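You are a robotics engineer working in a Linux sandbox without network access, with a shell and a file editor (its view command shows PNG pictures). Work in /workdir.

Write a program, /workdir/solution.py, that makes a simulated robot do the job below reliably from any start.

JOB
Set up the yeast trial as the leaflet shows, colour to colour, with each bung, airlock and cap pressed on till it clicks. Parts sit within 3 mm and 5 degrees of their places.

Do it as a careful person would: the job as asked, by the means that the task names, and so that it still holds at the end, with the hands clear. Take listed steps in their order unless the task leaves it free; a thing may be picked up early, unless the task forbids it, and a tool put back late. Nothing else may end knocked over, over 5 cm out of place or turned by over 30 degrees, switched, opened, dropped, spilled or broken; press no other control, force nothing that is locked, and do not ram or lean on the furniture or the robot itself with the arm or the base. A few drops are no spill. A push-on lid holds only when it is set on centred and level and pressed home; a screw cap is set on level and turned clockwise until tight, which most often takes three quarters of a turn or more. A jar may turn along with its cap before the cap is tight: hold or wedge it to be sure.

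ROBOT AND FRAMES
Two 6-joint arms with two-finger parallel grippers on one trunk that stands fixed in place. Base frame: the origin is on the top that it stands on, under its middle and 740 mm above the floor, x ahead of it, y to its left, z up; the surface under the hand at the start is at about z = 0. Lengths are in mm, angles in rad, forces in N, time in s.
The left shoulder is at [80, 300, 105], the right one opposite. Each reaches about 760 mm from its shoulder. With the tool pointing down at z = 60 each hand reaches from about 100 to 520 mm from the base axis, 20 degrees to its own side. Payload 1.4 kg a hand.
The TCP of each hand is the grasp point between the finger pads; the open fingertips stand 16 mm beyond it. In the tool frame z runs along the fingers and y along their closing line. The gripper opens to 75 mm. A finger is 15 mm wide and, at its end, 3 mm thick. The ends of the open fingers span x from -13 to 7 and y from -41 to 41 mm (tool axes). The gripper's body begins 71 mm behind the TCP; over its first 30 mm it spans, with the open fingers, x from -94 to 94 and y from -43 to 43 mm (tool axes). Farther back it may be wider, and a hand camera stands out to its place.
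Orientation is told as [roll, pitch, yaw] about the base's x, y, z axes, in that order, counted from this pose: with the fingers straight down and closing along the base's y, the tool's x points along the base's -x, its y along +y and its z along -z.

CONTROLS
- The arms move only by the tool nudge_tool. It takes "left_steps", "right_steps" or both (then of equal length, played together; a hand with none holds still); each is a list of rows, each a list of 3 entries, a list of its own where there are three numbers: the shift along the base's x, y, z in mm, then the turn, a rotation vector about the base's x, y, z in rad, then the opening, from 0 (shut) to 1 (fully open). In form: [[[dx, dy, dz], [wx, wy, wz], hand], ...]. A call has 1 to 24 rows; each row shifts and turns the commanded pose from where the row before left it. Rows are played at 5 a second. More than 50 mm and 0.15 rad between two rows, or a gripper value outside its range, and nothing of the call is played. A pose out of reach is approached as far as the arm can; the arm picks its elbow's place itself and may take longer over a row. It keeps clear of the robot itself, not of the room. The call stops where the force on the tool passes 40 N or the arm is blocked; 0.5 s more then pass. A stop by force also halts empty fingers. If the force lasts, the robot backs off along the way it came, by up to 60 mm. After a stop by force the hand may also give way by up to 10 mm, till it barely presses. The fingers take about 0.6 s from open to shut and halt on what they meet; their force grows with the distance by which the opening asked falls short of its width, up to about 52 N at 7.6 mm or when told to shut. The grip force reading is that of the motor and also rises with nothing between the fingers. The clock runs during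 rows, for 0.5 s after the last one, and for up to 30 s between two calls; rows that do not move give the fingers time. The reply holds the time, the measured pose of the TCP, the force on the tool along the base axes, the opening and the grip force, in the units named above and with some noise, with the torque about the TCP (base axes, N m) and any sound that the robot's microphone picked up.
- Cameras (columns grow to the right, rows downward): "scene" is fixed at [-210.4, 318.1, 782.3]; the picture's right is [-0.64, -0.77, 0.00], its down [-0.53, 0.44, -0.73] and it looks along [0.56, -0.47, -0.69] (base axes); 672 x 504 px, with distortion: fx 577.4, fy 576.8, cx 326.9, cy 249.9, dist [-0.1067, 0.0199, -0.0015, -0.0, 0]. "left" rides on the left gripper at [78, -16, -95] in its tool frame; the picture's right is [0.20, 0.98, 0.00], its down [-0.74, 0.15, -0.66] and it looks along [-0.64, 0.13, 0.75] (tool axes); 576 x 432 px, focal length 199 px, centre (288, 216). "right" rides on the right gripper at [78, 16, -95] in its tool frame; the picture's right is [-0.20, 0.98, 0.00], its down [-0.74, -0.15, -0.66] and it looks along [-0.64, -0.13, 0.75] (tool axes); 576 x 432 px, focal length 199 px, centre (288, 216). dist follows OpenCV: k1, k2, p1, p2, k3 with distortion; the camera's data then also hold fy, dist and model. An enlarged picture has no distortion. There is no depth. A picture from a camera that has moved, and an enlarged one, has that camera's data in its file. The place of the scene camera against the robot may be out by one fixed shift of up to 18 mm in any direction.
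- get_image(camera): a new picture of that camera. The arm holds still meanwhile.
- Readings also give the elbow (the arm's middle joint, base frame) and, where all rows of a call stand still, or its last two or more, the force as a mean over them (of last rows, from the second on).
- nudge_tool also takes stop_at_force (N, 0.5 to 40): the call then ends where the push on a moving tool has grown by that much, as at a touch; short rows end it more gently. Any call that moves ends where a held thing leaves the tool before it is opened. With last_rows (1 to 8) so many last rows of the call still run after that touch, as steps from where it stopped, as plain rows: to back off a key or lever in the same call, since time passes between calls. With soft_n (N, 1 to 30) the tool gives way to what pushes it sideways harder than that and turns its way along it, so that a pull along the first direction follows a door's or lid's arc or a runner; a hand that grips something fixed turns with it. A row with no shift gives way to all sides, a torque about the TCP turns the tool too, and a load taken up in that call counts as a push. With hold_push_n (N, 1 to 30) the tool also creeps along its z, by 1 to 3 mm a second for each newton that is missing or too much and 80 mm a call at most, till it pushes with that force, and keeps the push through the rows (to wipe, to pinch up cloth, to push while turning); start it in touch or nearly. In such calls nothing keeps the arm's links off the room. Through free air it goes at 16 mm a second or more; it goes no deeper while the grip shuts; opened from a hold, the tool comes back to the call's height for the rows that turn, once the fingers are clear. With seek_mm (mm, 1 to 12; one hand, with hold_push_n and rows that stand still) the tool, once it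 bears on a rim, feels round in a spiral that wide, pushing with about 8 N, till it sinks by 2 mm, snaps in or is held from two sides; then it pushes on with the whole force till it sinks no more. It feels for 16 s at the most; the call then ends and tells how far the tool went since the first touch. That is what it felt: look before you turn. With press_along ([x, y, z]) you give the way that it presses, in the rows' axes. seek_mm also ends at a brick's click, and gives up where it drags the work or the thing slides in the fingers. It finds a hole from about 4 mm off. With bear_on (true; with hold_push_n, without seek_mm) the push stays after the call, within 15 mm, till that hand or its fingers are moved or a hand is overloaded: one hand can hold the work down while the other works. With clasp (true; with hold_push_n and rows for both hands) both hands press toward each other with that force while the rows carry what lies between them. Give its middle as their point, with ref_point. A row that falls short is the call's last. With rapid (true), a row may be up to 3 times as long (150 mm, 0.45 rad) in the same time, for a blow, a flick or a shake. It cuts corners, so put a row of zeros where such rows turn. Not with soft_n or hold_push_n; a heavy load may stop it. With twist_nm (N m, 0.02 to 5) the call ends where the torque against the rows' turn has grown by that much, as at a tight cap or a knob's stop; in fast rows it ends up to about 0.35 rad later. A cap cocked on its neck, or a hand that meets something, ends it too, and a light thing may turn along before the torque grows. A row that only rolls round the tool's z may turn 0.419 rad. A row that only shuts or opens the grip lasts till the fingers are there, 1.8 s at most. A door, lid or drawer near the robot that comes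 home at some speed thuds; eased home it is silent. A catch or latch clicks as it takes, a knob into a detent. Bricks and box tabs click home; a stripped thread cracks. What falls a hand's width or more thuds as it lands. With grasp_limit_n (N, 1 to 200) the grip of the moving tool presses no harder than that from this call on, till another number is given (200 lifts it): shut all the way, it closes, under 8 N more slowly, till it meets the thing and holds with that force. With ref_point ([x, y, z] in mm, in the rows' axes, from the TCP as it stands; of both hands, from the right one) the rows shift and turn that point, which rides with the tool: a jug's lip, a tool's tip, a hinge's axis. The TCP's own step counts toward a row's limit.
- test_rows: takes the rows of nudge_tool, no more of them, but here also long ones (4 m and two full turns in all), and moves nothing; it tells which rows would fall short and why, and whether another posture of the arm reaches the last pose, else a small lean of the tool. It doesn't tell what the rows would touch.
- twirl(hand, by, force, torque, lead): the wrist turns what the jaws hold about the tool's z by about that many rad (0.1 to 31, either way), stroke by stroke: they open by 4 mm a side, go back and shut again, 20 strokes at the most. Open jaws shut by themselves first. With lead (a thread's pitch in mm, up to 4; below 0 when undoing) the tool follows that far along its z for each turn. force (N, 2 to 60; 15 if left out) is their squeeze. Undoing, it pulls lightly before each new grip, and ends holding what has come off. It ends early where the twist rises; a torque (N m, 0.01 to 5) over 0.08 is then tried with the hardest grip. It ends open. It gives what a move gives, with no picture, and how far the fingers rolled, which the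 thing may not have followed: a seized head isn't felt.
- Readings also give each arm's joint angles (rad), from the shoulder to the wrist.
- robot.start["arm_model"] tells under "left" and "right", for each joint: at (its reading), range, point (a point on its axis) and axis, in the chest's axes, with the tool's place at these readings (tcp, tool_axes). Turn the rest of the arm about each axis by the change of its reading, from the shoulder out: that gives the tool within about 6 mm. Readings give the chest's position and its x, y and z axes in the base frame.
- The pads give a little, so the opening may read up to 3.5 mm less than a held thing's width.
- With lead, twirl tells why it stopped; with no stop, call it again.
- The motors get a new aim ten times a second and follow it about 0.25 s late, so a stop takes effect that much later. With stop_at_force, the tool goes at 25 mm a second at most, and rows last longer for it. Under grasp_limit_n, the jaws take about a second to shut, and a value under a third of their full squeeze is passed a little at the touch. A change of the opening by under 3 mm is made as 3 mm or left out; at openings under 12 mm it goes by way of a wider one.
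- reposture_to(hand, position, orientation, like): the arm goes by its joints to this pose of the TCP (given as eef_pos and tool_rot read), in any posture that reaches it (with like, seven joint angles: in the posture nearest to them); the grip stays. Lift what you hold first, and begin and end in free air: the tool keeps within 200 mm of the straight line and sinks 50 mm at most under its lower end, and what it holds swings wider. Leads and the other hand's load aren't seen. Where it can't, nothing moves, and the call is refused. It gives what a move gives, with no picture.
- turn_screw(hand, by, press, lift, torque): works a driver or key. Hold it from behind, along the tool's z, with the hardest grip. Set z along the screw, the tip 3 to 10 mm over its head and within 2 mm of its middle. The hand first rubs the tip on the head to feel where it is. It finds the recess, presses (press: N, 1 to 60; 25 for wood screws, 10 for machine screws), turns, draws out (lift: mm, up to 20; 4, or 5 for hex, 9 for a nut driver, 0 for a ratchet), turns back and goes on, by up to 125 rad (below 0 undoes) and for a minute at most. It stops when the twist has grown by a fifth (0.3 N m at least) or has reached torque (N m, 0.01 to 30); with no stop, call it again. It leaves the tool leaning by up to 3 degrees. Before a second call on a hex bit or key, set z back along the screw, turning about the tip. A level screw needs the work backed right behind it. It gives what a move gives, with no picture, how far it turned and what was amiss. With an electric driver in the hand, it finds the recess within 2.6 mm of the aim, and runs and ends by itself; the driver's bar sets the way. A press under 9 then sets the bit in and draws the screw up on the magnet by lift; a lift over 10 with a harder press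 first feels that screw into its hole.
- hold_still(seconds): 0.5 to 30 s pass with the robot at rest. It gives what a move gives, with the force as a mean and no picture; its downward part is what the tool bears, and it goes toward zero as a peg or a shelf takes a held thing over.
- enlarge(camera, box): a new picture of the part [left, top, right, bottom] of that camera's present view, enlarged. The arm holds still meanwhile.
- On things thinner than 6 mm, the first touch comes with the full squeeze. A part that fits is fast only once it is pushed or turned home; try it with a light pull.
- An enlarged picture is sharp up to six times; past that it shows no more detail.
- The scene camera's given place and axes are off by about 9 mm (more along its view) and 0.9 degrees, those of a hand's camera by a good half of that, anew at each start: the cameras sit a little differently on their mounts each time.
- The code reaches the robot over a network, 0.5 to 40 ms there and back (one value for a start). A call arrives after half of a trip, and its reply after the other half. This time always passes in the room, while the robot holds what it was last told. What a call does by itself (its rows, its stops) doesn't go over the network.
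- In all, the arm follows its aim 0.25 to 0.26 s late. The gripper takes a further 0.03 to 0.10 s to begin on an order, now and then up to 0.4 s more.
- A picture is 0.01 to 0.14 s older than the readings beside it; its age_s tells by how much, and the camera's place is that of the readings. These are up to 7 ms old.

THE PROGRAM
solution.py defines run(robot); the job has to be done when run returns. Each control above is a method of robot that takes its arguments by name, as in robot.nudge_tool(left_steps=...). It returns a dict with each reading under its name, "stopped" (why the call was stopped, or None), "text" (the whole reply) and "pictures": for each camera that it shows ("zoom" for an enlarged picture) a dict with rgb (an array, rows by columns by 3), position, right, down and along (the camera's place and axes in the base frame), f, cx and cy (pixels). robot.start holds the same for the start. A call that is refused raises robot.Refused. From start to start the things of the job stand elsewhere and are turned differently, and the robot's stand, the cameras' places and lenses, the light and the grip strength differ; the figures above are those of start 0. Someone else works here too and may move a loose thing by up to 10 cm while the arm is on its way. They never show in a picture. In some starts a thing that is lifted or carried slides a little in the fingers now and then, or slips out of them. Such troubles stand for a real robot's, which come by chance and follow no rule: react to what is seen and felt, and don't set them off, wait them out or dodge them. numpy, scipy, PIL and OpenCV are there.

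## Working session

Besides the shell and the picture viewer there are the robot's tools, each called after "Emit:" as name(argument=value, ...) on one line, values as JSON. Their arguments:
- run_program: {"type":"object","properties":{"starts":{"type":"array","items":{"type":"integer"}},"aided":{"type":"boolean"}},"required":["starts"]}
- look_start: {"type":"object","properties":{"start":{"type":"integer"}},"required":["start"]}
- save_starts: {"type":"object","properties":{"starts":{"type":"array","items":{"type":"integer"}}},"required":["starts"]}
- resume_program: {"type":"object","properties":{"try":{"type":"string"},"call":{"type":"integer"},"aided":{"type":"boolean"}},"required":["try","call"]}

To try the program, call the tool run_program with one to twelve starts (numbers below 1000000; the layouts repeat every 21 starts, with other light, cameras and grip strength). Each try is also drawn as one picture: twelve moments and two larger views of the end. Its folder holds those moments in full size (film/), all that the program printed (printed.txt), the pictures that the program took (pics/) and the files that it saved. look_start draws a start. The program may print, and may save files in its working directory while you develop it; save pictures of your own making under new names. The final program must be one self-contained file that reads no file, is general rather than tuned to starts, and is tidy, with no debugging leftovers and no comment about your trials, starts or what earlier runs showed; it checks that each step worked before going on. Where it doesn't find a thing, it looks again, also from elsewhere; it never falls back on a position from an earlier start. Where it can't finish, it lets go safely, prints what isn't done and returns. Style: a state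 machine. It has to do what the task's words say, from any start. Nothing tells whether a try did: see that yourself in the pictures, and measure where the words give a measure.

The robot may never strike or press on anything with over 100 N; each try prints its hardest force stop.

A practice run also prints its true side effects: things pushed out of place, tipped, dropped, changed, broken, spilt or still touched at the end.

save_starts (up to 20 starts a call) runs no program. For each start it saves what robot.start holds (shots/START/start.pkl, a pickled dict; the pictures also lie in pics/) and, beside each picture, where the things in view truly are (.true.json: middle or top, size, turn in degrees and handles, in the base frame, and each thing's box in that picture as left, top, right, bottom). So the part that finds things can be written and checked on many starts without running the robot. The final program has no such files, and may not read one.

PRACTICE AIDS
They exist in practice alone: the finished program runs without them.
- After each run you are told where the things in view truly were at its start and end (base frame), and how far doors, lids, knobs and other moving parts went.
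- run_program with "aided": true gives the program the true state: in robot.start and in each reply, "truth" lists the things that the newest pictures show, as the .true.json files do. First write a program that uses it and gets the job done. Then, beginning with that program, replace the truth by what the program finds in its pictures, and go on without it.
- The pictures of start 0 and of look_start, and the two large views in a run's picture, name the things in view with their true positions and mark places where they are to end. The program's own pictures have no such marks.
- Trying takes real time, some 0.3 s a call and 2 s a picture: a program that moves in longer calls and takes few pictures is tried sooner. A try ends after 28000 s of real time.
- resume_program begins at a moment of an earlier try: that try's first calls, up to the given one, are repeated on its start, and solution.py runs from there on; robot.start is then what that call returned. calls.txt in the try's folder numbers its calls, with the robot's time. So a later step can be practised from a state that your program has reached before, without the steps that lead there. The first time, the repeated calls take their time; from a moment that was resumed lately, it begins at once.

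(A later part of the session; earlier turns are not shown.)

Emit:
run_program(starts=[152,155,157,161,162,165,168,171,176,179,181,187], aided=true)

```text
start 152: the program ran to its end; ended at 927 s after 854 calls; force stops 0; side effects: none; picture: runs/039_start152/film.png
truly, at the start (base frame, mm): red trial bottle middle [242.0, 81.0, 64.0], turned -156.0 degrees; yellow trial bottle middle [276.0, -174.0, 64.0], turned -104.0 degrees; blue trial bottle middle [494.0, -267.0, 64.0], turned 122.0 degrees; red bung middle [506.0, -44.0, 14.0], turned -30.0 degrees; red airlock middle [382.0, -431.0, 17.0], turned -131.0 degrees; red dust cap middle [306.0, -539.0, 8.0], turned -110.0 degrees; yellow airlock middle [266.0, -626.0, 17.0], turned 3.0 degrees; yellow dust cap middle [543.0, -469.0, 8.0], turned 6.0 degrees; blue bung middle [414.0, 66.0, 14.0], turned 160.0 degrees; blue airlock middle [239.0, -410.0, 17.0], turned 16.0 degrees; blue dust cap middle [194.0, -213.0, 8.0], turned -83.0 degrees; airlock stand middle [450.0, -490.0, 14.0], turned -90.0 degrees
truly, at the end (base frame, mm): red trial bottle middle [369.0, -103.0, 72.0], turned 107.0 degrees; yellow trial bottle middle [371.0, -199.0, 72.0], turned -139.0 degrees; blue trial bottle middle [372.0, -293.0, 72.0], turned 106.0 degrees; red bung middle [369.0, -103.0, 136.0], turned -73.0 degrees; red airlock middle [369.0, -103.0, 170.0], turned 170.0 degrees; red dust cap middle [369.0, -103.0, 211.0], turned -98.0 degrees; yellow bung middle [371.0, -199.0, 136.0], turned -49.0 degrees; yellow airlock middle [371.0, -199.0, 170.0], turned 172.0 degrees; yellow dust cap middle [371.0, -199.0, 211.0], turned 2.0 degrees; blue bung middle [372.0, -293.0, 136.0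], turned 106.0 degrees; blue airlock middle [372.0, -293.0, 170.0], turned -144.0 degrees; blue dust cap middle [372.0, -293.0, 211.0], turned 157.0 degrees; airlock stand middle [450.0, -490.0, 14.0], turned -90.0 degrees
The yeast trial is set up.
home 12 snaps 9 troubles 0 calls 854 t 926.6

start 155: the program ran to its end; ended at 1222 s after 930 calls; force stops 0; side effects: none; picture: runs/039_start155/film.png
truly, at the start (base frame, mm): red trial bottle middle [164.0, 26.0, 64.0], turned -115.0 degrees; yellow trial bottle middle [-3.0, 165.0, 64.0], turned -108.0 degrees; blue trial bottle middle [357.0, -39.0, 64.0], turned 169.0 degrees; red bung middle [80.0, -75.0, 14.0], turned -41.0 degrees; red airlock middle [498.0, 200.0, 17.0], turned 139.0 degrees; red dust cap middle [755.0, 243.0, 8.0], turned -24.0 degrees; yellow bung middle [250.0, -140.0, 14.0], turned 160.0 degrees; yellow airlock middle [716.0, -58.0, 17.0], turned 124.0 degrees; yellow dust cap middle [473.0, -41.0, 8.0], turned -65.0 degrees; blue bung middle [333.0, 226.0, 14.0], turned 130.0 degrees; blue airlock middle [415.0, -131.0, 17.0], turned -22.0 degrees; blue dust cap middle [572.0, -34.0, 8.0], turned -148.0 degrees; leaflet middle [403.0, 374.0, 133.0], turned 1.0 degrees; airlock stand middle [690.0, 150.0, 14.0], turned 0.0 degrees
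truly, at the end (base frame, mm): red trial bottle middle [305.0, 69.0, 72.0], turned -171.0 degrees; yellow trial bottle middle [401.0, 69.0, 72.0], turned 142.0 degrees; blue trial bottle middle [496.0, 69.0, 72.0], turned 124.0 degrees; red bung middle [305.0, 69.0, 136.0], turned -171.0 degrees; red airlock middle [305.0, 69.0, 170.0], turned 158.0 degrees; red dust cap middle [305.0, 69.0, 211.0], turned -120.0 degrees; yellow bung middle [401.0, 69.0, 136.0], turned 142.0 degrees; yellow airlock middle [735.0, -46.0, 17.0], turned 33.0 degrees; yellow dust cap middle [473.0, -41.0, 8.0], turned -65.0 degrees; blue bung middle [496.0, 69.0, 136.0], turned 34.0 degrees; blue airlock middle [496.0, 69.0, 170.0], turned 83.0 degrees; blue dust cap middle [496.0, 69.0, 211.0], turned -176.0 degrees; leaflet middle [403.0, 374.0, 133.0], turned 1.0 degrees
GRIP: the right arm cannot reach there
APPROACH: the yellow airlock is not where it was
APPROACH: the blue cap is not where it was
Not in place: yellow airlock, yellow cap
home 10 snaps 7 troubles 3 calls 930 t 1221.6

start 157: the program ran to its end; ended at 1209 s after 1090 calls; force stops 0; side effects: none; picture: runs/039_start157/film.png
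truly, at the start (base frame, mm): red trial bottle middle [491.0, -70.0, 64.0], turned -23.0 degrees; yellow trial bottle middle [407.0, 65.0, 64.0], turned 142.0 degrees; blue trial bottle middle [209.0, -161.0, 64.0], turned -105.0 degrees; red bung middle [363.0, 197.0, 14.0], turned 11.0 degrees; red airlock middle [302.0, -344.0, 17.0], turned 115.0 degrees; red dust cap middle [309.0, -559.0, 8.0], turned 111.0 degrees; yellow bung middle [511.0, -150.0, 14.0], turned 45.0 degrees; yellow airlock middle [397.0, -663.0, 17.0], turned 85.0 degrees; yellow dust cap middle [201.0, -243.0, 8.0], turned 40.0 degrees; blue bung middle [484.0, 60.0, 14.0], turned 14.0 degrees; blue airlock middle [536.0, -469.0, 17.0], turned -107.0 degrees; blue dust cap middle [165.0, -376.0, 8.0], turned 36.0 degrees; airlock stand middle [450.0, -490.0, 14.0], turned -90.0 degrees
truly, at the end (base frame, mm): red trial bottle middle [369.0, -105.0, 72.0], turned -67.0 degrees; yellow trial bottle middle [372.0, -198.0, 72.0], turned 43.0 degrees; blue trial bottle middle [368.0, -295.0, 72.0], turned 135.0 degrees; red bung middle [369.0, -105.0, 136.0], turned -67.0 degrees; red airlock middle [369.0, -105.0, 170.0], turned 167.0 degrees; red dust cap middle [369.0, -105.0, 211.0], turned 92.0 degrees; yellow bung middle [372.0, -198.0, 136.0], turned -47.0 degrees; yellow airlock middle [372.0, -198.0, 170.0], turned 164.0 degrees; yellow dust cap middle [372.0, -198.0, 211.0], turned 99.0 degrees; blue bung middle [368.0, -295.0, 136.0], turned -135.0 degrees; blue airlock middle [368.0, -295.0, 170.0], turned -88.0 degrees; blue dust cap middle [368.0, -295.0, 211.0], turned 23.0 degrees
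APPROACH: the blue airlock is not where it was
APPROACH: the red cap is not where it was
APPROACH: the blue cap is not where it was
The yeast trial is set up.
home 12 snaps 9 troubles 3 calls 1090 t 1208.6

start 161: the program ran to its end; ended at 1051 s after 1011 calls; force stops 1, the hardest at 42 N; side effects: none; picture: runs/039_start161/film.png
truly, at the start (base frame, mm): red trial bottle middle [296.0, -161.0, 64.0], turned 119.0 degrees; yellow trial bottle middle [655.0, 77.0, 64.0], turned 174.0 degrees; blue trial bottle middle [534.0, 64.0, 64.0], turned 16.0 degrees; red bung middle [249.0, 87.0, 14.0], turned -175.0 degrees; red airlock middle [517.0, -496.0, 17.0], turned 91.0 degrees; red dust cap middle [383.0, -691.0, 8.0], turned -47.0 degrees; yellow bung middle [368.0, 51.0, 14.0], turned -174.0 degrees; yellow airlock middle [203.0, -571.0, 17.0], turned 147.0 degrees; yellow dust cap middle [111.0, -434.0, 8.0], turned -124.0 degrees; blue bung middle [391.0, 172.0, 14.0], turned 131.0 degrees; blue airlock middle [228.0, -286.0, 17.0], turned 118.0 degrees; blue dust cap middle [492.0, -248.0, 8.0], turned 13.0 degrees; airlock stand middle [450.0, -490.0, 14.0], turned -90.0 degrees; leaflet middle [657.0, -204.0, 133.0], turned -85.0 degrees
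truly, at the end (base frame, mm): red trial bottle middle [369.0, -104.0, 72.0], turned 96.0 degrees; yellow trial bottle middle [368.0, -202.0, 72.0], turned -164.0 degrees; blue trial bottle middle [371.0, -297.0, 72.0], turned 164.0 degrees; red bung middle [369.0, -104.0, 136.0], turned 96.0 degrees; red airlock middle [369.0, -104.0, 170.0], turned 180.0 degrees; red dust cap middle [369.0, -104.0, 211.0], turned 31.0 degrees; yellow bung middle [368.0, -202.0, 136.0], turned 16.0 degrees; yellow airlock middle [368.0, -202.0, 170.0], turned 159.0 degrees; yellow dust cap middle [368.0, -202.0, 211.0], turned -131.0 degrees; blue bung middle [371.0, -297.0, 136.0], turned -106.0 degrees; blue airlock middle [372.0, -297.0, 170.0], turned -130.0 degrees; blue dust cap middle [372.0, -297.0, 211.0], turned -32.0 degrees; airlock stand middle [450.0, -490.0, 14.0], turned -90.0 degrees
CARRY: the yellow bung cannot be put there the way it is held
The yeast trial is set up.
home 12 snaps 9 troubles 1 calls 1011 t 1051.3

start 162: the program ran to its end; ended at 918 s after 846 calls; force stops 0; side effects: none; picture: runs/039_start162/film.png
truly, at the start (base frame, mm): red trial bottle middle [382.0, 121.0, 64.0], turned 53.0 degrees; yellow trial bottle middle [499.0, 16.0, 64.0], turned -35.0 degrees; blue trial bottle middle [90.0, 95.0, 64.0], turned -171.0 degrees; red bung middle [485.0, -84.0, 14.0], turned 169.0 degrees; red airlock middle [286.0, -535.0, 17.0], turned -96.0 degrees; red dust cap middle [522.0, -316.0, 8.0], turned -24.0 degrees; yellow bung middle [250.0, 108.0, 14.0], turned -163.0 degrees; yellow airlock middle [315.0, -423.0, 17.0], turned 96.0 degrees; yellow dust cap middle [170.0, -329.0, 8.0], turned -2.0 degrees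; blue bung middle [241.0, 3.0, 14.0], turned -45.0 degrees; blue airlock middle [522.0, -439.0, 17.0], turned 101.0 degrees; blue dust cap middle [510.0, -230.0, 8.0], turned 176.0 degrees; airlock stand middle [450.0, -490.0, 14.0], turned -90.0 degrees
truly, at the end (base frame, mm): red trial bottle middle [371.0, -103.0, 72.0], turned 15.0 degrees; yellow trial bottle middle [372.0, -198.0, 72.0], turned -135.0 degrees; blue trial bottle middle [372.0, -293.0, 72.0], turned 106.0 degrees; red bung middle [371.0, -103.0, 136.0], turned 105.0 degrees; red airlock middle [371.0, -103.0, 170.0], turned -170.0 degrees; red dust cap middle [371.0, -103.0, 211.0], turned -2.0 degrees; yellow bung middle [372.0, -198.0, 136.0], turned 45.0 degrees; yellow airlock middle [371.0, -198.0, 170.0], turned -118.0 degrees; yellow dust cap middle [371.0, -198.0, 211.0], turned 148.0 degrees; blue bung middle [372.0, -293.0, 136.0], turned -164.0 degrees; blue airlock middle [372.0, -293.0, 170.0], turned -146.0 degrees; blue dust cap middle [372.0, -293.0, 211.0], turned 133.0 degrees; airlock stand middle [450.0, -490.0, 14.0], turned -90.0 degrees
The yeast trial is set up.
home 12 snaps 9 troubles 0 calls 846 t 917.7

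start 165: the program ran to its end; ended at 1257 s after 1273 calls; force stops 0; side effects: none; picture: runs/039_start165/film.png
truly, at the start (base frame, mm): red trial bottle middle [127.0, -14.0, 64.0], turned -71.0 degrees; yellow trial bottle middle [476.0, -152.0, 64.0], turned 176.0 degrees; blue trial bottle middle [143.0, -203.0, 64.0], turned 121.0 degrees; red bung middle [213.0, 74.0, 14.0], turned 80.0 degrees; red airlock middle [345.0, -417.0, 17.0], turned -128.0 degrees; red dust cap middle [156.0, -597.0, 8.0], turned -176.0 degrees; yellow bung middle [226.0, -192.0, 14.0], turned 17.0 degrees; yellow airlock middle [375.0, -283.0, 40.0], turned 16.0 degrees; yellow dust cap middle [238.0, -600.0, 8.0], turned 96.0 degrees; blue bung middle [594.0, -4.0, 14.0], turned 172.0 degrees; blue airlock middle [401.0, -637.0, 17.0], turned -16.0 degrees; blue dust cap middle [258.0, -342.0, 8.0], turned -62.0 degrees; leaflet middle [623.0, -280.0, 133.0], turned -90.0 degrees; airlock stand middle [450.0, -490.0, 14.0], turned -90.0 degrees
truly, at the end (base frame, mm): red trial bottle middle [369.0, -104.0, 72.0], turned -121.0 degrees; yellow trial bottle middle [371.0, -199.0, 72.0], turned 115.0 degrees; blue trial bottle middle [371.0, -294.0, 72.0], turned -157.0 degrees; red bung middle [369.0, -104.0, 136.0], turned -31.0 degrees; red airlock middle [345.0, -417.0, 17.0], turned -128.0 degrees; yellow bung middle [371.0, -199.0, 136.0], turned 25.0 degrees; yellow airlock middle [371.0, -199.0, 170.0], turned 18.0 degrees; yellow dust cap middle [371.0, -199.0, 211.0], turned 125.0 degrees; blue bung middle [371.0, -294.0, 136.0], turned 23.0 degrees; blue airlock middle [401.0, -637.0, 17.0], turned -16.0 degrees; blue dust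 cap middle [258.0, -342.0, 8.0], turned -62.0 degrees
Not in place: red bung, blue bung, red airlock, blue airlock, red cap, blue cap
home 6 snaps 3 troubles 0 calls 1273 t 1256.7

start 168: the program ran to its end; ended at 1077 s after 987 calls; force stops 0; side effects: none; picture: runs/039_start168/film.png
truly, at the start (base frame, mm): red trial bottle middle [459.0, -103.0, 64.0], turned -155.0 degrees; yellow trial bottle middle [185.0, -106.0, 64.0], turned 137.0 degrees; blue trial bottle middle [488.0, 103.0, 64.0], turned 128.0 degrees; red bung middle [247.0, 100.0, 14.0], turned 168.0 degrees; red airlock middle [212.0, -272.0, 17.0], turned -2.0 degrees; red dust cap middle [480.0, -287.0, 8.0], turned -167.0 degrees; yellow bung middle [656.0, 113.0, 14.0], turned -74.0 degrees; yellow airlock middle [251.0, -398.0, 17.0], turned -98.0 degrees; yellow dust cap middle [516.0, -564.0, 8.0], turned 90.0 degrees; blue bung middle [485.0, 15.0, 14.0], turned -36.0 degrees; blue airlock middle [125.0, -527.0, 17.0], turned -154.0 degrees; airlock stand middle [450.0, -490.0, 14.0], turned -90.0 degrees; leaflet middle [657.0, -184.0, 133.0], turned -84.0 degrees
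truly, at the end (base frame, mm): red trial bottle middle [371.0, -103.0, 72.0], turned -141.0 degrees; yellow trial bottle middle [370.0, -199.0, 72.0], turned 58.0 degrees; blue trial bottle middle [371.0, -294.0, 72.0], turned 68.0 degrees; red bung middle [371.0, -104.0, 136.0], turned 129.0 degrees; red airlock middle [371.0, -104.0, 170.0], turned 180.0 degrees; red dust cap middle [371.0, -104.0, 211.0], turned 162.0 degrees; yellow bung middle [371.0, -199.0, 136.0], turned -122.0 degrees; yellow airlock middle [371.0, -200.0, 170.0], turned 152.0 degrees; yellow dust cap middle [371.0, -200.0, 211.0], turned 139.0 degrees; blue bung middle [371.0, -294.0, 136.0], turned -112.0 degrees; blue airlock middle [371.0, -294.0, 170.0], turned -134.0 degrees; blue dust cap middle [442.0, -349.0, 8.0], turned 67.0 degrees; airlock stand middle [450.0, -490.0, 14.0], turned -90.0 degrees
GRIP: the right arm would fall short
GRIP: the right arm would fall short
APPROACH: the right arm would fall short
APPROACH: the right arm would fall short
GRIP: the fingers missed the blue cap
APPROACH: the blue cap is not where it was
Not in place: blue cap
home 11 snaps 8 troubles 6 calls 987 t 1076.9

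start 171: the program ran to its end; ended at 1003 s after 931 calls; force stops 0; side effects: none; picture: runs/039_start171/film.png
truly, at the start (base frame, mm): red trial bottle middle [417.0, 229.0, 64.0], turned 53.0 degrees; yellow trial bottle middle [455.0, 90.0, 64.0], turned -70.0 degrees; blue trial bottle middle [488.0, -45.0, 64.0], turned -136.0 degrees; red bung middle [379.0, 82.0, 14.0], turned -85.0 degrees; red airlock middle [326.0, -544.0, 17.0], turned -5.0 degrees; red dust cap middle [320.0, -609.0, 8.0], turned -32.0 degrees; yellow bung middle [279.0, 16.0, 14.0], turned 68.0 degrees; yellow airlock middle [239.0, -278.0, 17.0], turned -39.0 degrees; yellow dust cap middle [263.0, -128.0, 8.0], turned 2.0 degrees; blue bung middle [267.0, 104.0, 14.0], turned 108.0 degrees; blue airlock middle [457.0, -283.0, 17.0], turned 110.0 degrees; blue dust cap middle [501.0, -165.0, 8.0], turned -131.0 degrees; airlock stand middle [450.0, -490.0, 14.0], turned -90.0 degrees; leaflet middle [658.0, -305.0, 133.0], turned -87.0 degrees
truly, at the end (base frame, mm): red trial bottle middle [369.0, -105.0, 72.0], turned -63.0 degrees; yellow trial bottle middle [370.0, -199.0, 72.0], turned 121.0 degrees; blue trial bottle middle [371.0, -294.0, 72.0], turned -175.0 degrees; red bung middle [369.0, -104.0, 136.0], turned -153.0 degrees; red airlock middle [369.0, -104.0, 170.0], turned -161.0 degrees; red dust cap middle [369.0, -104.0, 211.0], turned 33.0 degrees; yellow bung middle [370.0, -199.0, 136.0], turned -149.0 degrees; yellow airlock middle [370.0, -199.0, 170.0], turned 178.0 degrees; yellow dust cap middle [370.0, -198.0, 211.0], turned 37.0 degrees; blue bung middle [371.0, -294.0, 136.0], turned 5.0 degrees; blue airlock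 middle [371.0, -294.0, 170.0], turned 9.0 degrees; blue dust cap middle [371.0, -294.0, 211.0], turned 164.0 degrees
APPROACH: the blue airlock is not where it was
CARRY: the blue airlock cannot be put there the way it is held
The yeast trial is set up.
home 12 snaps 9 troubles 2 calls 931 t 1002.6

start 176: the program ran to its end; ended at 1140 s after 938 calls; force stops 0; side effects: none; picture: runs/039_start176/film.png
truly, at the start (base frame, mm): red trial bottle middle [164.0, 26.0, 64.0], turned -115.0 degrees; yellow trial bottle middle [-3.0, 165.0, 64.0], turned -108.0 degrees; blue trial bottle middle [357.0, -39.0, 64.0], turned 169.0 degrees; red bung middle [80.0, -75.0, 14.0], turned -41.0 degrees; red airlock middle [498.0, 200.0, 17.0], turned 139.0 degrees; red dust cap middle [755.0, 243.0, 8.0], turned -24.0 degrees; yellow bung middle [250.0, -140.0, 14.0], turned 160.0 degrees; yellow airlock middle [716.0, -58.0, 17.0], turned 124.0 degrees; yellow dust cap middle [473.0, -41.0, 8.0], turned -65.0 degrees; blue bung middle [333.0, 226.0, 14.0], turned 130.0 degrees; blue airlock middle [415.0, -131.0, 17.0], turned -22.0 degrees; blue dust cap middle [572.0, -34.0, 8.0], turned -148.0 degrees; leaflet middle [403.0, 374.0, 133.0], turned 1.0 degrees; airlock stand middle [690.0, 150.0, 14.0], turned 0.0 degrees
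truly, at the end (base frame, mm): red trial bottle middle [307.0, 69.0, 72.0], turned -170.0 degrees; yellow trial bottle middle [401.0, 70.0, 72.0], turned 143.0 degrees; blue trial bottle middle [496.0, 70.0, 72.0], turned 124.0 degrees; red bung middle [306.0, 69.0, 136.0], turned -170.0 degrees; red airlock middle [306.0, 69.0, 170.0], turned 156.0 degrees; red dust cap middle [687.0, 296.0, 8.0], turned -25.0 degrees; yellow bung middle [401.0, 70.0, 136.0], turned 143.0 degrees; yellow airlock middle [401.0, 70.0, 170.0], turned -116.0 degrees; yellow dust cap middle [401.0, 70.0, 211.0], turned -82.0 degrees; blue bung middle [496.0, 70.0, 136.0], turned 34.0 degrees; blue airlock middle [496.0, 70.0, 170.0], turned 92.0 degrees; blue dust cap middle [496.0, 70.0, 211.0], turned -149.0 degrees; leaflet middle [403.0, 374.0, 133.0], turned 1.0 degrees
APPROACH: the red cap is not where it was
CARRY: the blue cap cannot be put there the way it is held
Not in place: red cap
home 11 snaps 8 troubles 2 calls 938 t 1140.1

start 179: the program ran to its end; ended at 1225 s after 1131 calls; force stops 0; side effects: none; picture: runs/039_start179/film.png
truly, at the start (base frame, mm): red trial bottle middle [411.0, 103.0, 64.0], turned -49.0 degrees; yellow trial bottle middle [214.0, -253.0, 64.0], turned -119.0 degrees; blue trial bottle middle [276.0, 204.0, 64.0], turned 60.0 degrees; red bung middle [136.0, 6.0, 14.0], turned -28.0 degrees; red airlock middle [491.0, -28.0, 17.0], turned 167.0 degrees; red dust cap middle [285.0, -198.0, 8.0], turned 100.0 degrees; yellow bung middle [388.0, -290.0, 14.0], turned -139.0 degrees; yellow airlock middle [563.0, -135.0, 17.0], turned 111.0 degrees; yellow dust cap middle [607.0, -67.0, 8.0], turned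 -158.0 degrees; blue bung middle [194.0, 138.0, 14.0], turned 139.0 degrees; blue airlock middle [757.0, -342.0, 17.0], turned -155.0 degrees; blue dust cap middle [605.0, -311.0, 8.0], turned 84.0 degrees; airlock stand middle [665.0, -240.0, 14.0], turned -45.0 degrees; leaflet middle [618.0, 123.0, 133.0], turned -45.0 degrees
truly, at the end (base frame, mm): red trial bottle middle [337.0, -25.0, 72.0], turned -128.0 degrees; yellow trial bottle middle [403.0, -91.0, 72.0], turned -72.0 degrees; blue trial bottle middle [471.0, -159.0, 72.0], turned -99.0 degrees; red bung middle [337.0, -25.0, 136.0], turned -128.0 degrees; red airlock middle [337.0, -25.0, 170.0], turned 93.0 degrees; red dust cap middle [337.0, -25.0, 211.0], turned 59.0 degrees; yellow bung middle [403.0, -90.0, 136.0], turned -162.0 degrees; yellow airlock middle [403.0, -90.0, 170.0], turned -116.0 degrees; yellow dust cap middle [404.0, -90.0, 211.0], turned -160.0 degrees; blue bung middle [471.0, -159.0, 136.0], turned -9.0 degrees; blue airlock middle [224.0, 60.0, 17.0], turned 28.0 degrees; blue dust cap middle [605.0, -311.0, 8.0], turned 84.0 degrees
APPROACH: the red airlock is not where it was
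Not in place: blue bung, blue airlock, blue cap
home 9 snaps 6 troubles 1 calls 1131 t 1225.2

start 181: the program ran to its end; ended at 1168 s after 1177 calls; force stops 0; side effects: none; picture: runs/039_start181/film.png
truly, at the start (base frame, mm): red trial bottle middle [274.0, 360.0, 64.0], turned 97.0 degrees; yellow trial bottle middle [60.0, 112.0, 64.0], turned -94.0 degrees; blue trial bottle middle [366.0, 48.0, 64.0], turned 70.0 degrees; red bung middle [192.0, -11.0, 14.0], turned -117.0 degrees; red airlock middle [738.0, -345.0, 17.0], turned 165.0 degrees; red dust cap middle [615.0, -350.0, 8.0], turned -160.0 degrees; yellow bung middle [331.0, -168.0, 14.0], turned 4.0 degrees; yellow airlock middle [453.0, -354.0, 17.0], turned 179.0 degrees; yellow dust cap middle [389.0, -283.0, 8.0], turned -166.0 degrees; blue bung middle [376.0, 253.0, 14.0], turned -95.0 degrees; blue airlock middle [493.0, -54.0, 17.0], turned 131.0 degrees; blue dust cap middle [258.0, -263.0, 8.0], turned 22.0 degrees; airlock stand middle [665.0, -240.0, 14.0], turned -45.0 degrees; leaflet middle [650.0, 28.0, 133.0], turned -53.0 degrees
truly, at the end (base frame, mm): red trial bottle middle [336.0, -23.0, 72.0], turned 10.0 degrees; yellow trial bottle middle [403.0, -90.0, 72.0], turned -158.0 degrees; blue trial bottle middle [468.0, -159.0, 72.0], turned -4.0 degrees; red bung middle [336.0, -23.0, 136.0], turned -170.0 degrees; red airlock middle [336.0, -23.0, 170.0], turned -175.0 degrees; red dust cap middle [335.0, -23.0, 211.0], turned -116.0 degrees; yellow bung middle [403.0, -90.0, 136.0], turned 22.0 degrees; yellow airlock middle [403.0, -90.0, 170.0], turned -110.0 degrees; yellow dust cap middle [403.0, -90.0, 211.0], turned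 -172.0 degrees; blue bung middle [468.0, -159.0, 136.0], turned 176.0 degrees; blue dust cap middle [258.0, -263.0, 8.0], turned 22.0 degrees
APPROACH: the yellow cap is not where it was
Not in place: blue airlock, blue cap
home 10 snaps 7 troubles 1 calls 1177 t 1168.0

start 187: the program ran to its end; ended at 1311 s after 1072 calls; force stops 0; side effects: none; picture: runs/039_start187/film.png
truly, at the start (base frame, mm): red trial bottle middle [174.0, -89.0, 64.0], turned -171.0 degrees; yellow trial bottle middle [248.0, 101.0, 64.0], turned -1.0 degrees; blue trial bottle middle [331.0, -146.0, 64.0], turned -176.0 degrees; red bung middle [240.0, 330.0, 14.0], turned -25.0 degrees; red airlock middle [556.0, -289.0, 17.0], turned 136.0 degrees; red dust cap middle [704.0, -171.0, 8.0], turned -92.0 degrees; yellow bung middle [48.0, 87.0, 14.0], turned 145.0 degrees; yellow airlock middle [781.0, -328.0, 17.0], turned 6.0 degrees; yellow dust cap middle [457.0, -404.0, 8.0], turned 53.0 degrees; blue bung middle [344.0, 74.0, 14.0], turned -144.0 degrees; blue airlock middle [391.0, -242.0, 17.0], turned 37.0 degrees; blue dust cap middle [356.0, -375.0, 8.0], turned -8.0 degrees; airlock stand middle [665.0, -240.0, 14.0], turned -45.0 degrees; leaflet middle [509.0, 120.0, 133.0], turned -42.0 degrees
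truly, at the end (base frame, mm): red trial bottle middle [336.0, -24.0, 72.0], turned 113.0 degrees; yellow trial bottle middle [401.0, -92.0, 72.0], turned -75.0 degrees; blue trial bottle middle [471.0, -158.0, 72.0], turned 133.0 degrees; red bung middle [336.0, -24.0, 136.0], turned 113.0 degrees; red airlock middle [336.0, -24.0, 170.0], turned -120.0 degrees; red dust cap middle [336.0, -24.0, 211.0], turned -46.0 degrees; yellow bung middle [401.0, -92.0, 136.0], turned -165.0 degrees; yellow airlock middle [781.0, -328.0, 17.0], turned 6.0 degrees; yellow dust cap middle [175.0, -240.0, 8.0], turned 152.0 degrees; blue bung middle [471.0, -158.0, 136.0], turned 133.0 degrees; blue airlock middle [471.0, -158.0, 170.0], turned 172.0 degrees; blue dust cap middle [471.0, -158.0, 211.0], turned 105.0 degrees
CARRY: the right arm was stopped on its way
RECOVER: the yellow cap is not between the fingers
CARRY: the left arm was stopped on its way
CARRY: the left arm was stopped on its way
Not in place: yellow airlock, yellow cap
home 10 snaps 7 troubles 4 calls 1072 t 1311.4
```

```bash
cd /workdir && ls runs | tail -15 && wc -l m/* && cat lz
```

```text
036_start152
037_start152
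038_start18
039_start152
039_start155
039_start157
039_start161
039_start162
039_start165
039_start168
039_start171
039_start176
039_start179
039_start181
039_start187
   104 m/a_head.py
   210 m/b_arm.py
   155 m/c_things.py
   171 m/d_view.py
   118 m/da_wire.py
   148 m/e_calib.py
   221 m/f_find.py
   198 m/g_plan.py
   179 m/h_robot.py
    89 m/i_survey.py
   251 m/j_grasp.py
   448 m/k_job.py
  2292 total
#!/bin/bash
# lz RUN from to [exclude] : compact log
./lg $1 $2 $3 "settle|CHOOSE|APPROACH| GRIP|stance${4:+|$4}" ${5:-210} | sed 's/T0://g; s/\.0,/,/g; s/\.0\]/]/g; s/\[ */[/g; s/  */ /g; s/measure/m/; s/\.0 \[/ [/g; s/^\[\([0-9]*\) [0-9]*s\]/\1/'
```

```bash
cd /workdir && cat m/k_job.py
```

```text
# ---------------------------------------------------------------- the job

# How far a part may be from where it is expected: along, and about, the base's or the tool's axes.
AT_REST = np.array([5, 5, 2, 1.5 * DEG, 1.5 * DEG, 6 * DEG])
IN_HAND = np.array([4, 1.2, 4, 1.5 * DEG, 8 * DEG, 1.5 * DEG])
IN_STACK = np.array([3, 3, 2, 0.4 * DEG, 0.4 * DEG, 0])
JUST_SET = np.array([3, 3, 4, 4 * DEG, 4 * DEG, 0])
TUMBLED = np.array([5, 5, 4, 7 * DEG, 7 * DEG, 7 * DEG])
TRIES = 9      # for each part
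SEARCHES = 5   # for each part
TROUBLES = 30  # in all


class Sighting(Enum):
    SEEN = auto()
    HIDDEN = auto()
    ABSENT = auto()


class State(Enum):
    SURVEY = auto()
    CHOOSE = auto()
    APPROACH = auto()
    GRIP = auto()
    LIFT = auto()
    LOOSEN = auto()
    CARRY = auto()
    LINE_UP = auto()
    INSERT = auto()
    PRESS = auto()
    TWIST = auto()
    SET_DOWN = auto()
    RELEASE = auto()
    CHECK = auto()
    SEARCH = auto()
    RECOVER = auto()
    LET_GO = auto()
    FINISH = auto()
    DONE = auto()


class Job:
    """The state machine. Each state is the method of its name, and gives the next state."""

    def __init__(self, robot):
        self.rig = Rig(robot)
        self.world = self.rig.world
        self.arm = self.rig.arms[0]
        self.part = self.move = self.target = self.lag = None
        self.snaps = 0  # how many had been heard when the part came to its seat
        self.tries, self.last_seen = Counter(), {}
        self.vetted = set()  # the parts that can stay where they are till their turn comes

    def run(self):
        state = State.SURVEY
        while state is not State.DONE:
            log(state.name, self.part or '')  # DEV
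            try:
                state = getattr(self, state.name.lower())()
            except (Trouble, ValueError) as trouble:
                log('TROUBLE', trouble if isinstance(trouble, Trouble) else traceback.format_exc())  # DEV
                print(f'{state.name}: {trouble}')
                self.tries['troubles'] += 1
                self.world.setbacks[str(self.part)] += 1
                state = State.FINISH if state is State.SURVEY else State.RECOVER

    # ------------------------------------------------------------ helpers

    @property
    def support(self):
        return self.world.support(self.part)

    @property
    def width(self):
        return self.move.take.width

    def snapped(self):
        return self.rig.snaps > self.snaps

    def measure(self, part, spread, axes=np.eye(3), may_flip=False):
        """Looks closely at a part, and corrects its pose if it is seen."""
        blockers = [each for thing in self.world.things.values()
                    if thing is not part and thing.kind != 'leaflet'
                    for each in thing.solids(2 * (thing.kind not in KINDS))]
        view = self.rig.zoom(self.arm, apply(part.pose, rings(*sum(part.shape.profile, []))))
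        if not view:
            return Sighting.HIDDEN
        pose, edges = align(part, view, spread, axes, blockers)
        if may_flip:
            flip, flip_edges = align(part.flipped(), view, spread, axes, blockers)
            pose, edges = (flip, flip_edges) if flip_edges > edges + 0.1 else (pose, edges)
        colour, in_sight = coloured_share(part, pose, view, blockers), wireframe(part, pose, view, blockers)[2]
        shot('m', part, view, pose, edges, blockers)  # DEV
        log('   measure', part, edges, colour, in_sight, ctr(part, pose), 'd', difference(part.pose, pose)[:3], tr(part))  # DEV
        if np.greater_equal((edges, colour), part.shape.shown).all():
            part.pose = pose
            return Sighting.SEEN
        return Sighting.HIDDEN if in_sight < 0.45 else Sighting.ABSENT

    def holding(self):
        return 0.55 * self.width < self.arm.width < self.width + 4

    def check_grasp(self):
        """Makes sure that the part is in the hand, and sees how it lies there."""
        arm, part = self.arm, self.part
        if not self.holding():
            raise Trouble(f'the {part} is not between the fingers')
        sighting = self.measure(part, IN_HAND, arm.tool()[:3, :3])
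        if sighting is not Sighting.SEEN:
            sighting = self.measure(part, 2 * IN_HAND, arm.tool()[:3, :3])
        arm.grasp = inverse(part.pose) @ arm.tool()
        if sighting is Sighting.ABSENT and self.move.role != 'leave':
            raise Trouble(f'the {part} lies askew in the hand')

    def sight(self):
        """Looks at a support that may have moved, and aims anew. Tells whether the seat is sure."""
        sure = self.part.kind == 'bottle' or self.measure(self.support, IN_STACK) is Sighting.SEEN
        self.aim()
        log('   line', self.part.pose[:3, 3] - self.target[:3, 3], lean(inverse(self.target) @ self.part.pose) / DEG, tr(self.part), tr(self.support))  # DEV
        return sure

    def aim(self):
        """Aims at the seat; a bottle that has met the rim of its well tries along a spiral."""
        misses = self.tries[f'blocked {self.part}'] * (self.part.kind == 'bottle') % 8
        aside = turn(2, 2.4 * misses) @ shift(2.6 * np.sqrt(misses), 0, 0)
        self.target = respun(self.world.seat(self.part) @ aside, self.part.pose)

    def stance(self, pose, role):
        """The best way to bring the held part to a pose, or None."""
        grasp = self.arm.grasp[None]
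        choices = Grasps(grasp, grasp, np.zeros(1), self.width)
        return Stances(self.world, self.arm, self.part, pose, role, choices).cheapest()

    def misalignment(self):
        """How far the held part is off its seat's axis, with two degrees counted as a millimetre."""
        off = inverse(self.target) @ self.part.pose
        return max(length(off[:2, 3]), lean(off) / (2 * DEG))

    def over_target(self, height):
        return self.target @ shift(0, 0, height)

    def sink_to(self, height):
        """Lowers the held part along its seat's axis. Tells how far it stays above this height."""
        def excess():
            return self.part.pose[2, 3] - self.over_target(height)[2, 3]

        free = self.rig.creep(self.arm, -max(excess(), 0) * self.target[:3, 2])
        miss = difference(self.over_target(height), self.part.pose)  # DEV
        log('   in', height, miss[:3], miss[3:] / DEG, 'F', self.arm.force, 'w', self.arm.width, tr(self.part), tr(self.support))  # DEV
        return excess() if free else np.inf

    def withdraw(self, least=-4):
        """Takes the hand straight away, as far as it has this room. Tells whether nothing held it up."""
        arm = self.arm
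        way, room = self.world.way_out(arm, arm.tool(), arm.width, self.world.obstacles(arm),
                                       arm.held and (arm.held, arm.grasp))
        tools = [shift(step * way) @ arm.tool()
                 for step in STEPS_OFF[np.logical_and.accumulate(room > least)]]
        return not tools or self.rig.follow(arm, arm.solve(np.array(tools)))

    def lose(self, part):
        self.last_seen[str(part)] = part.middle * (1, 1, 0)
        self.world.things.pop(str(part), None)

    def plan(self):
        """The next move, keeping to the leaflet's order of the kinds of parts; or None."""
        world = self.world
        loose = [part for part in world.parts() if not part.home and self.tries[str(part)] < TRIES]
        for part in loose:
            if part not in self.vetted and (move := plan_ahead(world, part)):
                self.tries[str(part)] += move.part is not part
                return move
            self.vetted.add(part)
        planners = (plan_vacating, plan_seating, plan_detour, plan_clearing)
        for kind, planner in itertools.product(KINDS, planners):
            due = [part for part in loose if part.kind == kind and world.support(part)
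                   and (kind == 'bottle' or world.support(part).home)]
            if move := cheapest(planner(world, part) for part in due):
                return move
        return None

    # ------------------------------------------------------------ states

    def survey(self):
        Survey(self.rig).run()
        save_state(self, 'state.pkl')  # DEV
        for thing in self.world.things.values(): log(thing, ctr(thing), tr(thing))  # DEV
        return State.CHOOSE

    def choose(self):
        world = self.world
        save_state(self, f'state{LOG[1]}.pkl')  # DEV
        if self.tries['troubles'] > TROUBLES:
            return State.FINISH
        if any(self.tries[f'search {colour} {kind}'] < SEARCHES for kind, colour in world.missing()):
            return State.SEARCH
        world.doubt = 0
        move = self.plan()
        if not move or self.tries[str(move.part)] >= TRIES:
            return State.FINISH
        self.move, self.part, self.arm, self.snaps = move, move.part, move.take.arm, self.rig.snaps
        self.tries.update({str(move.part): 1, f'{move.role} {move.part}': 1})
        self.tries['line-ups'] = self.tries['recoveries'] = 0
        self.vetted.discard(move.part)
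        grasp = move.take.grasp  # DEV
        log('   move', self.part, self.arm.name, move.role, move.cost, 'w', self.width, 'h', grasp[2, 3], 'tilt', np.arctan2(length(grasp[:2, 2]) * np.sign(grasp[2, 0] * -1), -grasp[2, 2]) / DEG, self.arm.solve(move.take.tool) / DEG, move.goal[:2, 3])  # DEV
        return State.APPROACH

    def approach(self):
        """Brings the hand near to the part, and sees from there where exactly it is."""
        rig, arm, part, take, role = self.rig, self.arm, self.part, self.move.take, self.move.role
        rig.park(self.world.other(arm))
        arm.opening = take.opening
        rig.travel(arm, arm.solve(shift(STAND_OFF * take.way) @ take.tool))
        planned, grasp = part.pose, inverse(part.pose) @ take.tool
        usual = min(lean(planned), abs(lean(planned) - np.pi / 2 * (part.kind == 'airlock'))) < 3 * DEG
        spread = JUST_SET if role == 'refit' else AT_REST if usual else TUMBLED
        for share, may_flip in ((0.9, part.kind != 'bottle'), (0.45, False)):
            rig.glide(arm, shift(share * STAND_OFF * take.way) @ part.pose @ grasp)
            if self.measure(part, spread, may_flip=may_flip) is Sighting.ABSENT:
                self.lose(part)
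                raise Trouble(f'the {part} is not where it was')
            if role != 'refit' and lean(inverse(planned) @ part.pose) > 10 * DEG:
                return State.CHOOSE
        take.tool = part.pose @ grasp
        return State.GRIP

    def grip(self):
        rig, arm, part, take = self.rig, self.arm, self.part, self.move.take
        rig.settle(arm, take.tool, take.way)
        rig.set_fingers(arm, 0, grasp_limit_n=part.shape.squeeze)
        log('   grip', arm.width, rig.reply[arm.name + '_gripper_force'], arm.force)  # DEV
        if not self.holding():
            raise Trouble(f'the fingers missed the {part}')
        arm.held, arm.grasp = part, take.grasp @ inverse(take.tool) @ arm.tool()
        part.pose = arm.tool() @ inverse(arm.grasp)
        if self.move.role != 'refit':
            return State.LIFT
        self.aim()
        return State.INSERT if self.tries[f'refit {part}'] % 3 else State.LOOSEN

    def lift(self):
        if not self.withdraw():
            raise Trouble(f'the {self.part} did not come away')
        self.check_grasp()
        return State.CARRY

    def loosen(self):
        """Draws a part that has not snapped off its seat, unless the support rises with it."""
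        rig, arm, part, support = self.rig, self.arm, self.part, self.support
        start, standing = arm.tool(), support.pose
        rig.glide(arm, shift(12 * UP) @ start, 3)
        rise, stayed = arm.tool()[2, 3] - start[2, 3], part.kind == 'bottle'
        if not stayed:
            support.pose = shift(rise / 2 * UP) @ standing
            self.measure(support, JUST_SET + (0, 0, 2, 0, 0, 0))
            stayed, support.pose = support.pose[2, 3] - standing[2, 3] < rise / 3, standing
        if stayed:
            rig.glide(arm, self.over_target(part.shape.sinks + HOVER + 6) @ arm.grasp, 4)
            return State.LINE_UP
        rig.glide(arm, start, 3)
        return State.INSERT

    def carry(self):
        arm, part, move = self.arm, self.part, self.move
        stance = self.stance(move.goal, move.role)
        if stance is None:
            raise Trouble(f'the {part} cannot be put there the way it is held')
        self.target = stance.tool @ inverse(arm.grasp)
        rise = HOVER + STROKE + part.shape.sinks * (move.role == 'seat')
        log('   stance', stance.cost, arm.solve(stance.tool) / DEG)  # DEV
        self.rig.travel(arm, arm.solve(shift(rise * UP) @ stance.tool))
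        return State.LINE_UP if move.role == 'seat' else State.SET_DOWN

    def line_up(self):
        """Brings the part's lower end just over its seat, and looks after each stroke."""
        rig, arm, sinks = self.rig, self.arm, self.part.shape.sinks
        self.tries['line-ups'] += 1
        seen = False
        self.check_grasp()
        rig.glide(arm, self.over_target(sinks + HOVER + STROKE / 2) @ arm.grasp, 4)
        for k, gain in enumerate((1, 1, 1, 0.6, 0.6, 0.6, 0.6, 0.6, 0.6)):
            rig.stroke(arm, self.over_target(sinks + (HOVER / 2 if k else HOVER)), gain=gain)
            seen |= self.sight()
            if k > 2 and not seen:
                raise Trouble(f'the {self.support} is not to be seen')
            if k and seen and self.misalignment() < 0.7 + 0.15 * k:
                self.check_grasp()
                if self.misalignment() < 1.0 + 0.15 * k:
                    return State.INSERT
        raise Trouble(f'the {self.part} cannot be lined up')

    def insert(self):
        """Lowers the part into or onto its seat, till it is about to be gripped there."""
        arm, shape = self.arm, self.part.shape
        self.snaps = self.rig.snaps
        stages = sorted({max(shape.sinks - 10, shape.catch + 3), shape.catch + 3}, reverse=True)
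        if any(self.sink_to(height) > 4.5 for height in stages):
            self.tries[f'blocked {self.part}'] += 1
            self.rig.glide(arm, self.over_target(shape.sinks + HOVER + 6) @ arm.grasp, 4)
            if self.tries['line-ups'] >= 4:
                raise Trouble(f'the {self.part} does not go in')
            return State.LINE_UP
        if shape.force:
            self.rig.set_fingers(arm, 0, grasp_limit_n=shape.clench)
        self.lag = arm.lag()
        if np.isinf(self.sink_to(shape.catch * bool(shape.twist))) or not shape.force:
            return State.RELEASE
        return State.TWIST if shape.twist else State.PRESS

    def twist(self):
        """Twists the part to and fro half way in, so that it finds a turn in which it is gripped."""
        arm, axis, start = self.arm, shift(self.target[:3, 3]), self.arm.tool()
        solids = self.world.obstacles(arm, [self.support])
        turns = np.arange(0, self.part.shape.twist + DEG, 5 * DEG)
        postures = arm.solve(axis @ turn(2, -turns) @ inverse(axis) @ start)
        free = (leeway(postures) > 0.03) & (self.world.clearance(arm, postures, arm.width, solids) > 3)
        postures = postures[np.logical_and.accumulate(free)]
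        for stretch in (postures[1:], postures[-2:-6:-1]):
            if len(stretch) and not self.rig.follow(arm, stretch):
                return State.RELEASE
            off = difference(arm.tool(stretch[-1]), arm.tool())  # DEV
            log('   twist', len(stretch), 'off', off[:3], off[3:] / DEG, 'F', arm.force, 'w', arm.width, tr(self.part), tr(self.support))  # DEV
        self.lag = arm.lag()
        return State.PRESS

    def press(self):
        """Pushes harder and harder till the part snaps home."""
        arm, part = self.arm, self.part
        home = shift((self.target[2, 3] - part.pose[2, 3]) * UP) @ arm.tool()
        for share in (0.25, 0.5, 0.75, 1.0):
            if self.snapped() or part.pose[2, 3] < self.target[2, 3] - 8:
                break
            free = self.rig.bear(arm, home, share * part.shape.force, self.lag)
            off = difference(home, arm.tool())  # DEV
            log('   push', arm.push, 'off', off[:3], off[3:] / DEG, 'F', arm.force, 'w', arm.width, tr(part), tr(self.support))  # DEV
            if not free:
                break
        return State.RELEASE

    def set_down(self):
        self.check_grasp()
        self.rig.glide(self.arm, shift(HOVER * UP) @ self.target @ self.arm.grasp, 4)
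        self.rig.creep(self.arm, self.target[:3, 3] - self.part.pose[:3, 3] - UP)
        return State.RELEASE

    def release(self):
        rig, arm, part = self.rig, self.arm, self.part
        if arm.push:
            rig.bear(arm, arm.tool(), 0, self.lag)
        arm.held = None
        rig.set_fingers(arm, self.width + NARROW_GAP)
        short = self.move.role != 'leave' and not self.snapped()
        part.pose = self.over_target(short * part.shape.catch / 2)
        self.withdraw()
        return State.CHECK

    def check(self):
        """Sees whether the part lies where it was put, and whether it is home."""
        part, seating = self.part, self.move.role != 'leave'
        part.home = seating and self.snapped()
        sighting = self.measure(part, IN_STACK if part.home else JUST_SET if seating else AT_REST)
        if seating and part.kind == 'bottle':
            part.home = sighting is not Sighting.ABSENT and self.world.gap(part) < 5
        elif seating and not part.home:
            self.measure(self.support, IN_STACK)
        if seating: log('   check', (inverse(self.world.seat(part)) @ part.pose)[:3, 3], self.world.gap(part), self.snapped(), part.home)  # DEV
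        return State.CHOOSE

    def recover(self):
        """Frees the hand after trouble: it puts down what it still holds, or opens, and rises."""
        arm, part = self.arm, self.part
        self.tries['recoveries'] += 1
        if self.tries['recoveries'] > 4:
            return State.LET_GO
        if arm.push or (arm.held and self.move.role != 'leave' and np.isfinite(self.world.gap(part))):
            return State.RELEASE
        if not (arm.held and self.holding()):
            return State.LET_GO
        self.move = replace(self.move, role='leave')
        self.withdraw()
        self.check_grasp()
        places = [pose for pose in resting_places(self.world, part)
                  if length(pose[:2, 3] - self.move.goal[:2, 3]) > 1]
        for pose in places:
            if self.stance(pose, 'leave'):
                self.move = replace(self.move, goal=pose)
                return State.CARRY
        return State.LET_GO

    def let_go(self):
        """Opens the hand and takes it away; what it holds is first lowered till it touches."""
        rig, arm, part = self.rig, self.arm, self.part
        arm.push = 0
        with suppress(Trouble):
            if arm.held and self.holding():
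                rig.glide(arm, shift(-resting_height(part.shape, part.pose) * UP) @ arm.tool(), 4,
                          stop_at_force=15)
        with suppress(Trouble):
            if arm.opening == 0:
                arm.held = None
                self.lose(part)
                rig.set_fingers(arm, self.width + WIDE_GAP)
            for least in (-4, 5, 5):
                if least < 0 or arm.tool()[2, 3] < 150:
                    self.withdraw(least)
        return State.CHOOSE

    def search(self):
        """Looks for a missing part, in widening circles round the place where it was last seen."""
        rig, world = self.rig, self.world
        kind, colour = min(world.missing(), key=lambda each: self.tries[f'search {each[1]} {each[0]}'])
        name, views = f'{colour} {kind}', []
        world.doubt = world.missing_height()
        table = table_grid(40).reshape(-1, 3)
        away = length(table - self.last_seen.get(name, np.zeros(3)))
        self.tries[f'search {name}'] += 1
        for circle, (radius, count) in enumerate(((110, 3), (300, 5), (2000, 10))):
            targets = table[away < radius]
            for arm in world.arms:
                own = targets[targets[:, 1] * arm.side > 0]
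                if len(own) >= len(targets) / 3:
                    views += rig.tour(arm, own, count, 220)
            found = [each for usual in (True, False)
                     for each in find_parts(views, colour, [kind], world.things.values(), usual)]
            if found and circle >= min(self.tries[f'search {name}'] - 2, 2):
                _, world.things[name] = max(found, key=lambda each: each[0])
                log('   found', name, ctr(world.things[name]), tr(name))  # DEV
                return State.CHOOSE
        self.tries[f'search {name}'] += 2
        return State.CHOOSE

    def finish(self):
        """Takes the hands clear, and tells what is not done."""
        for arm in self.world.arms:
            with suppress(Trouble):
                self.rig.park(arm)
        home = {str(part) for part in self.world.parts() if part.home}
        undone = [f'{colour} {kind}' for kind in KINDS for colour in COLOURS
                  if f'{colour} {kind}' not in home]
        print('Not in place: ' + ', '.join(undone) if undone else 'The yeast trial is set up.')
        return State.DONE


def run(robot):
    Job(robot).run()
```

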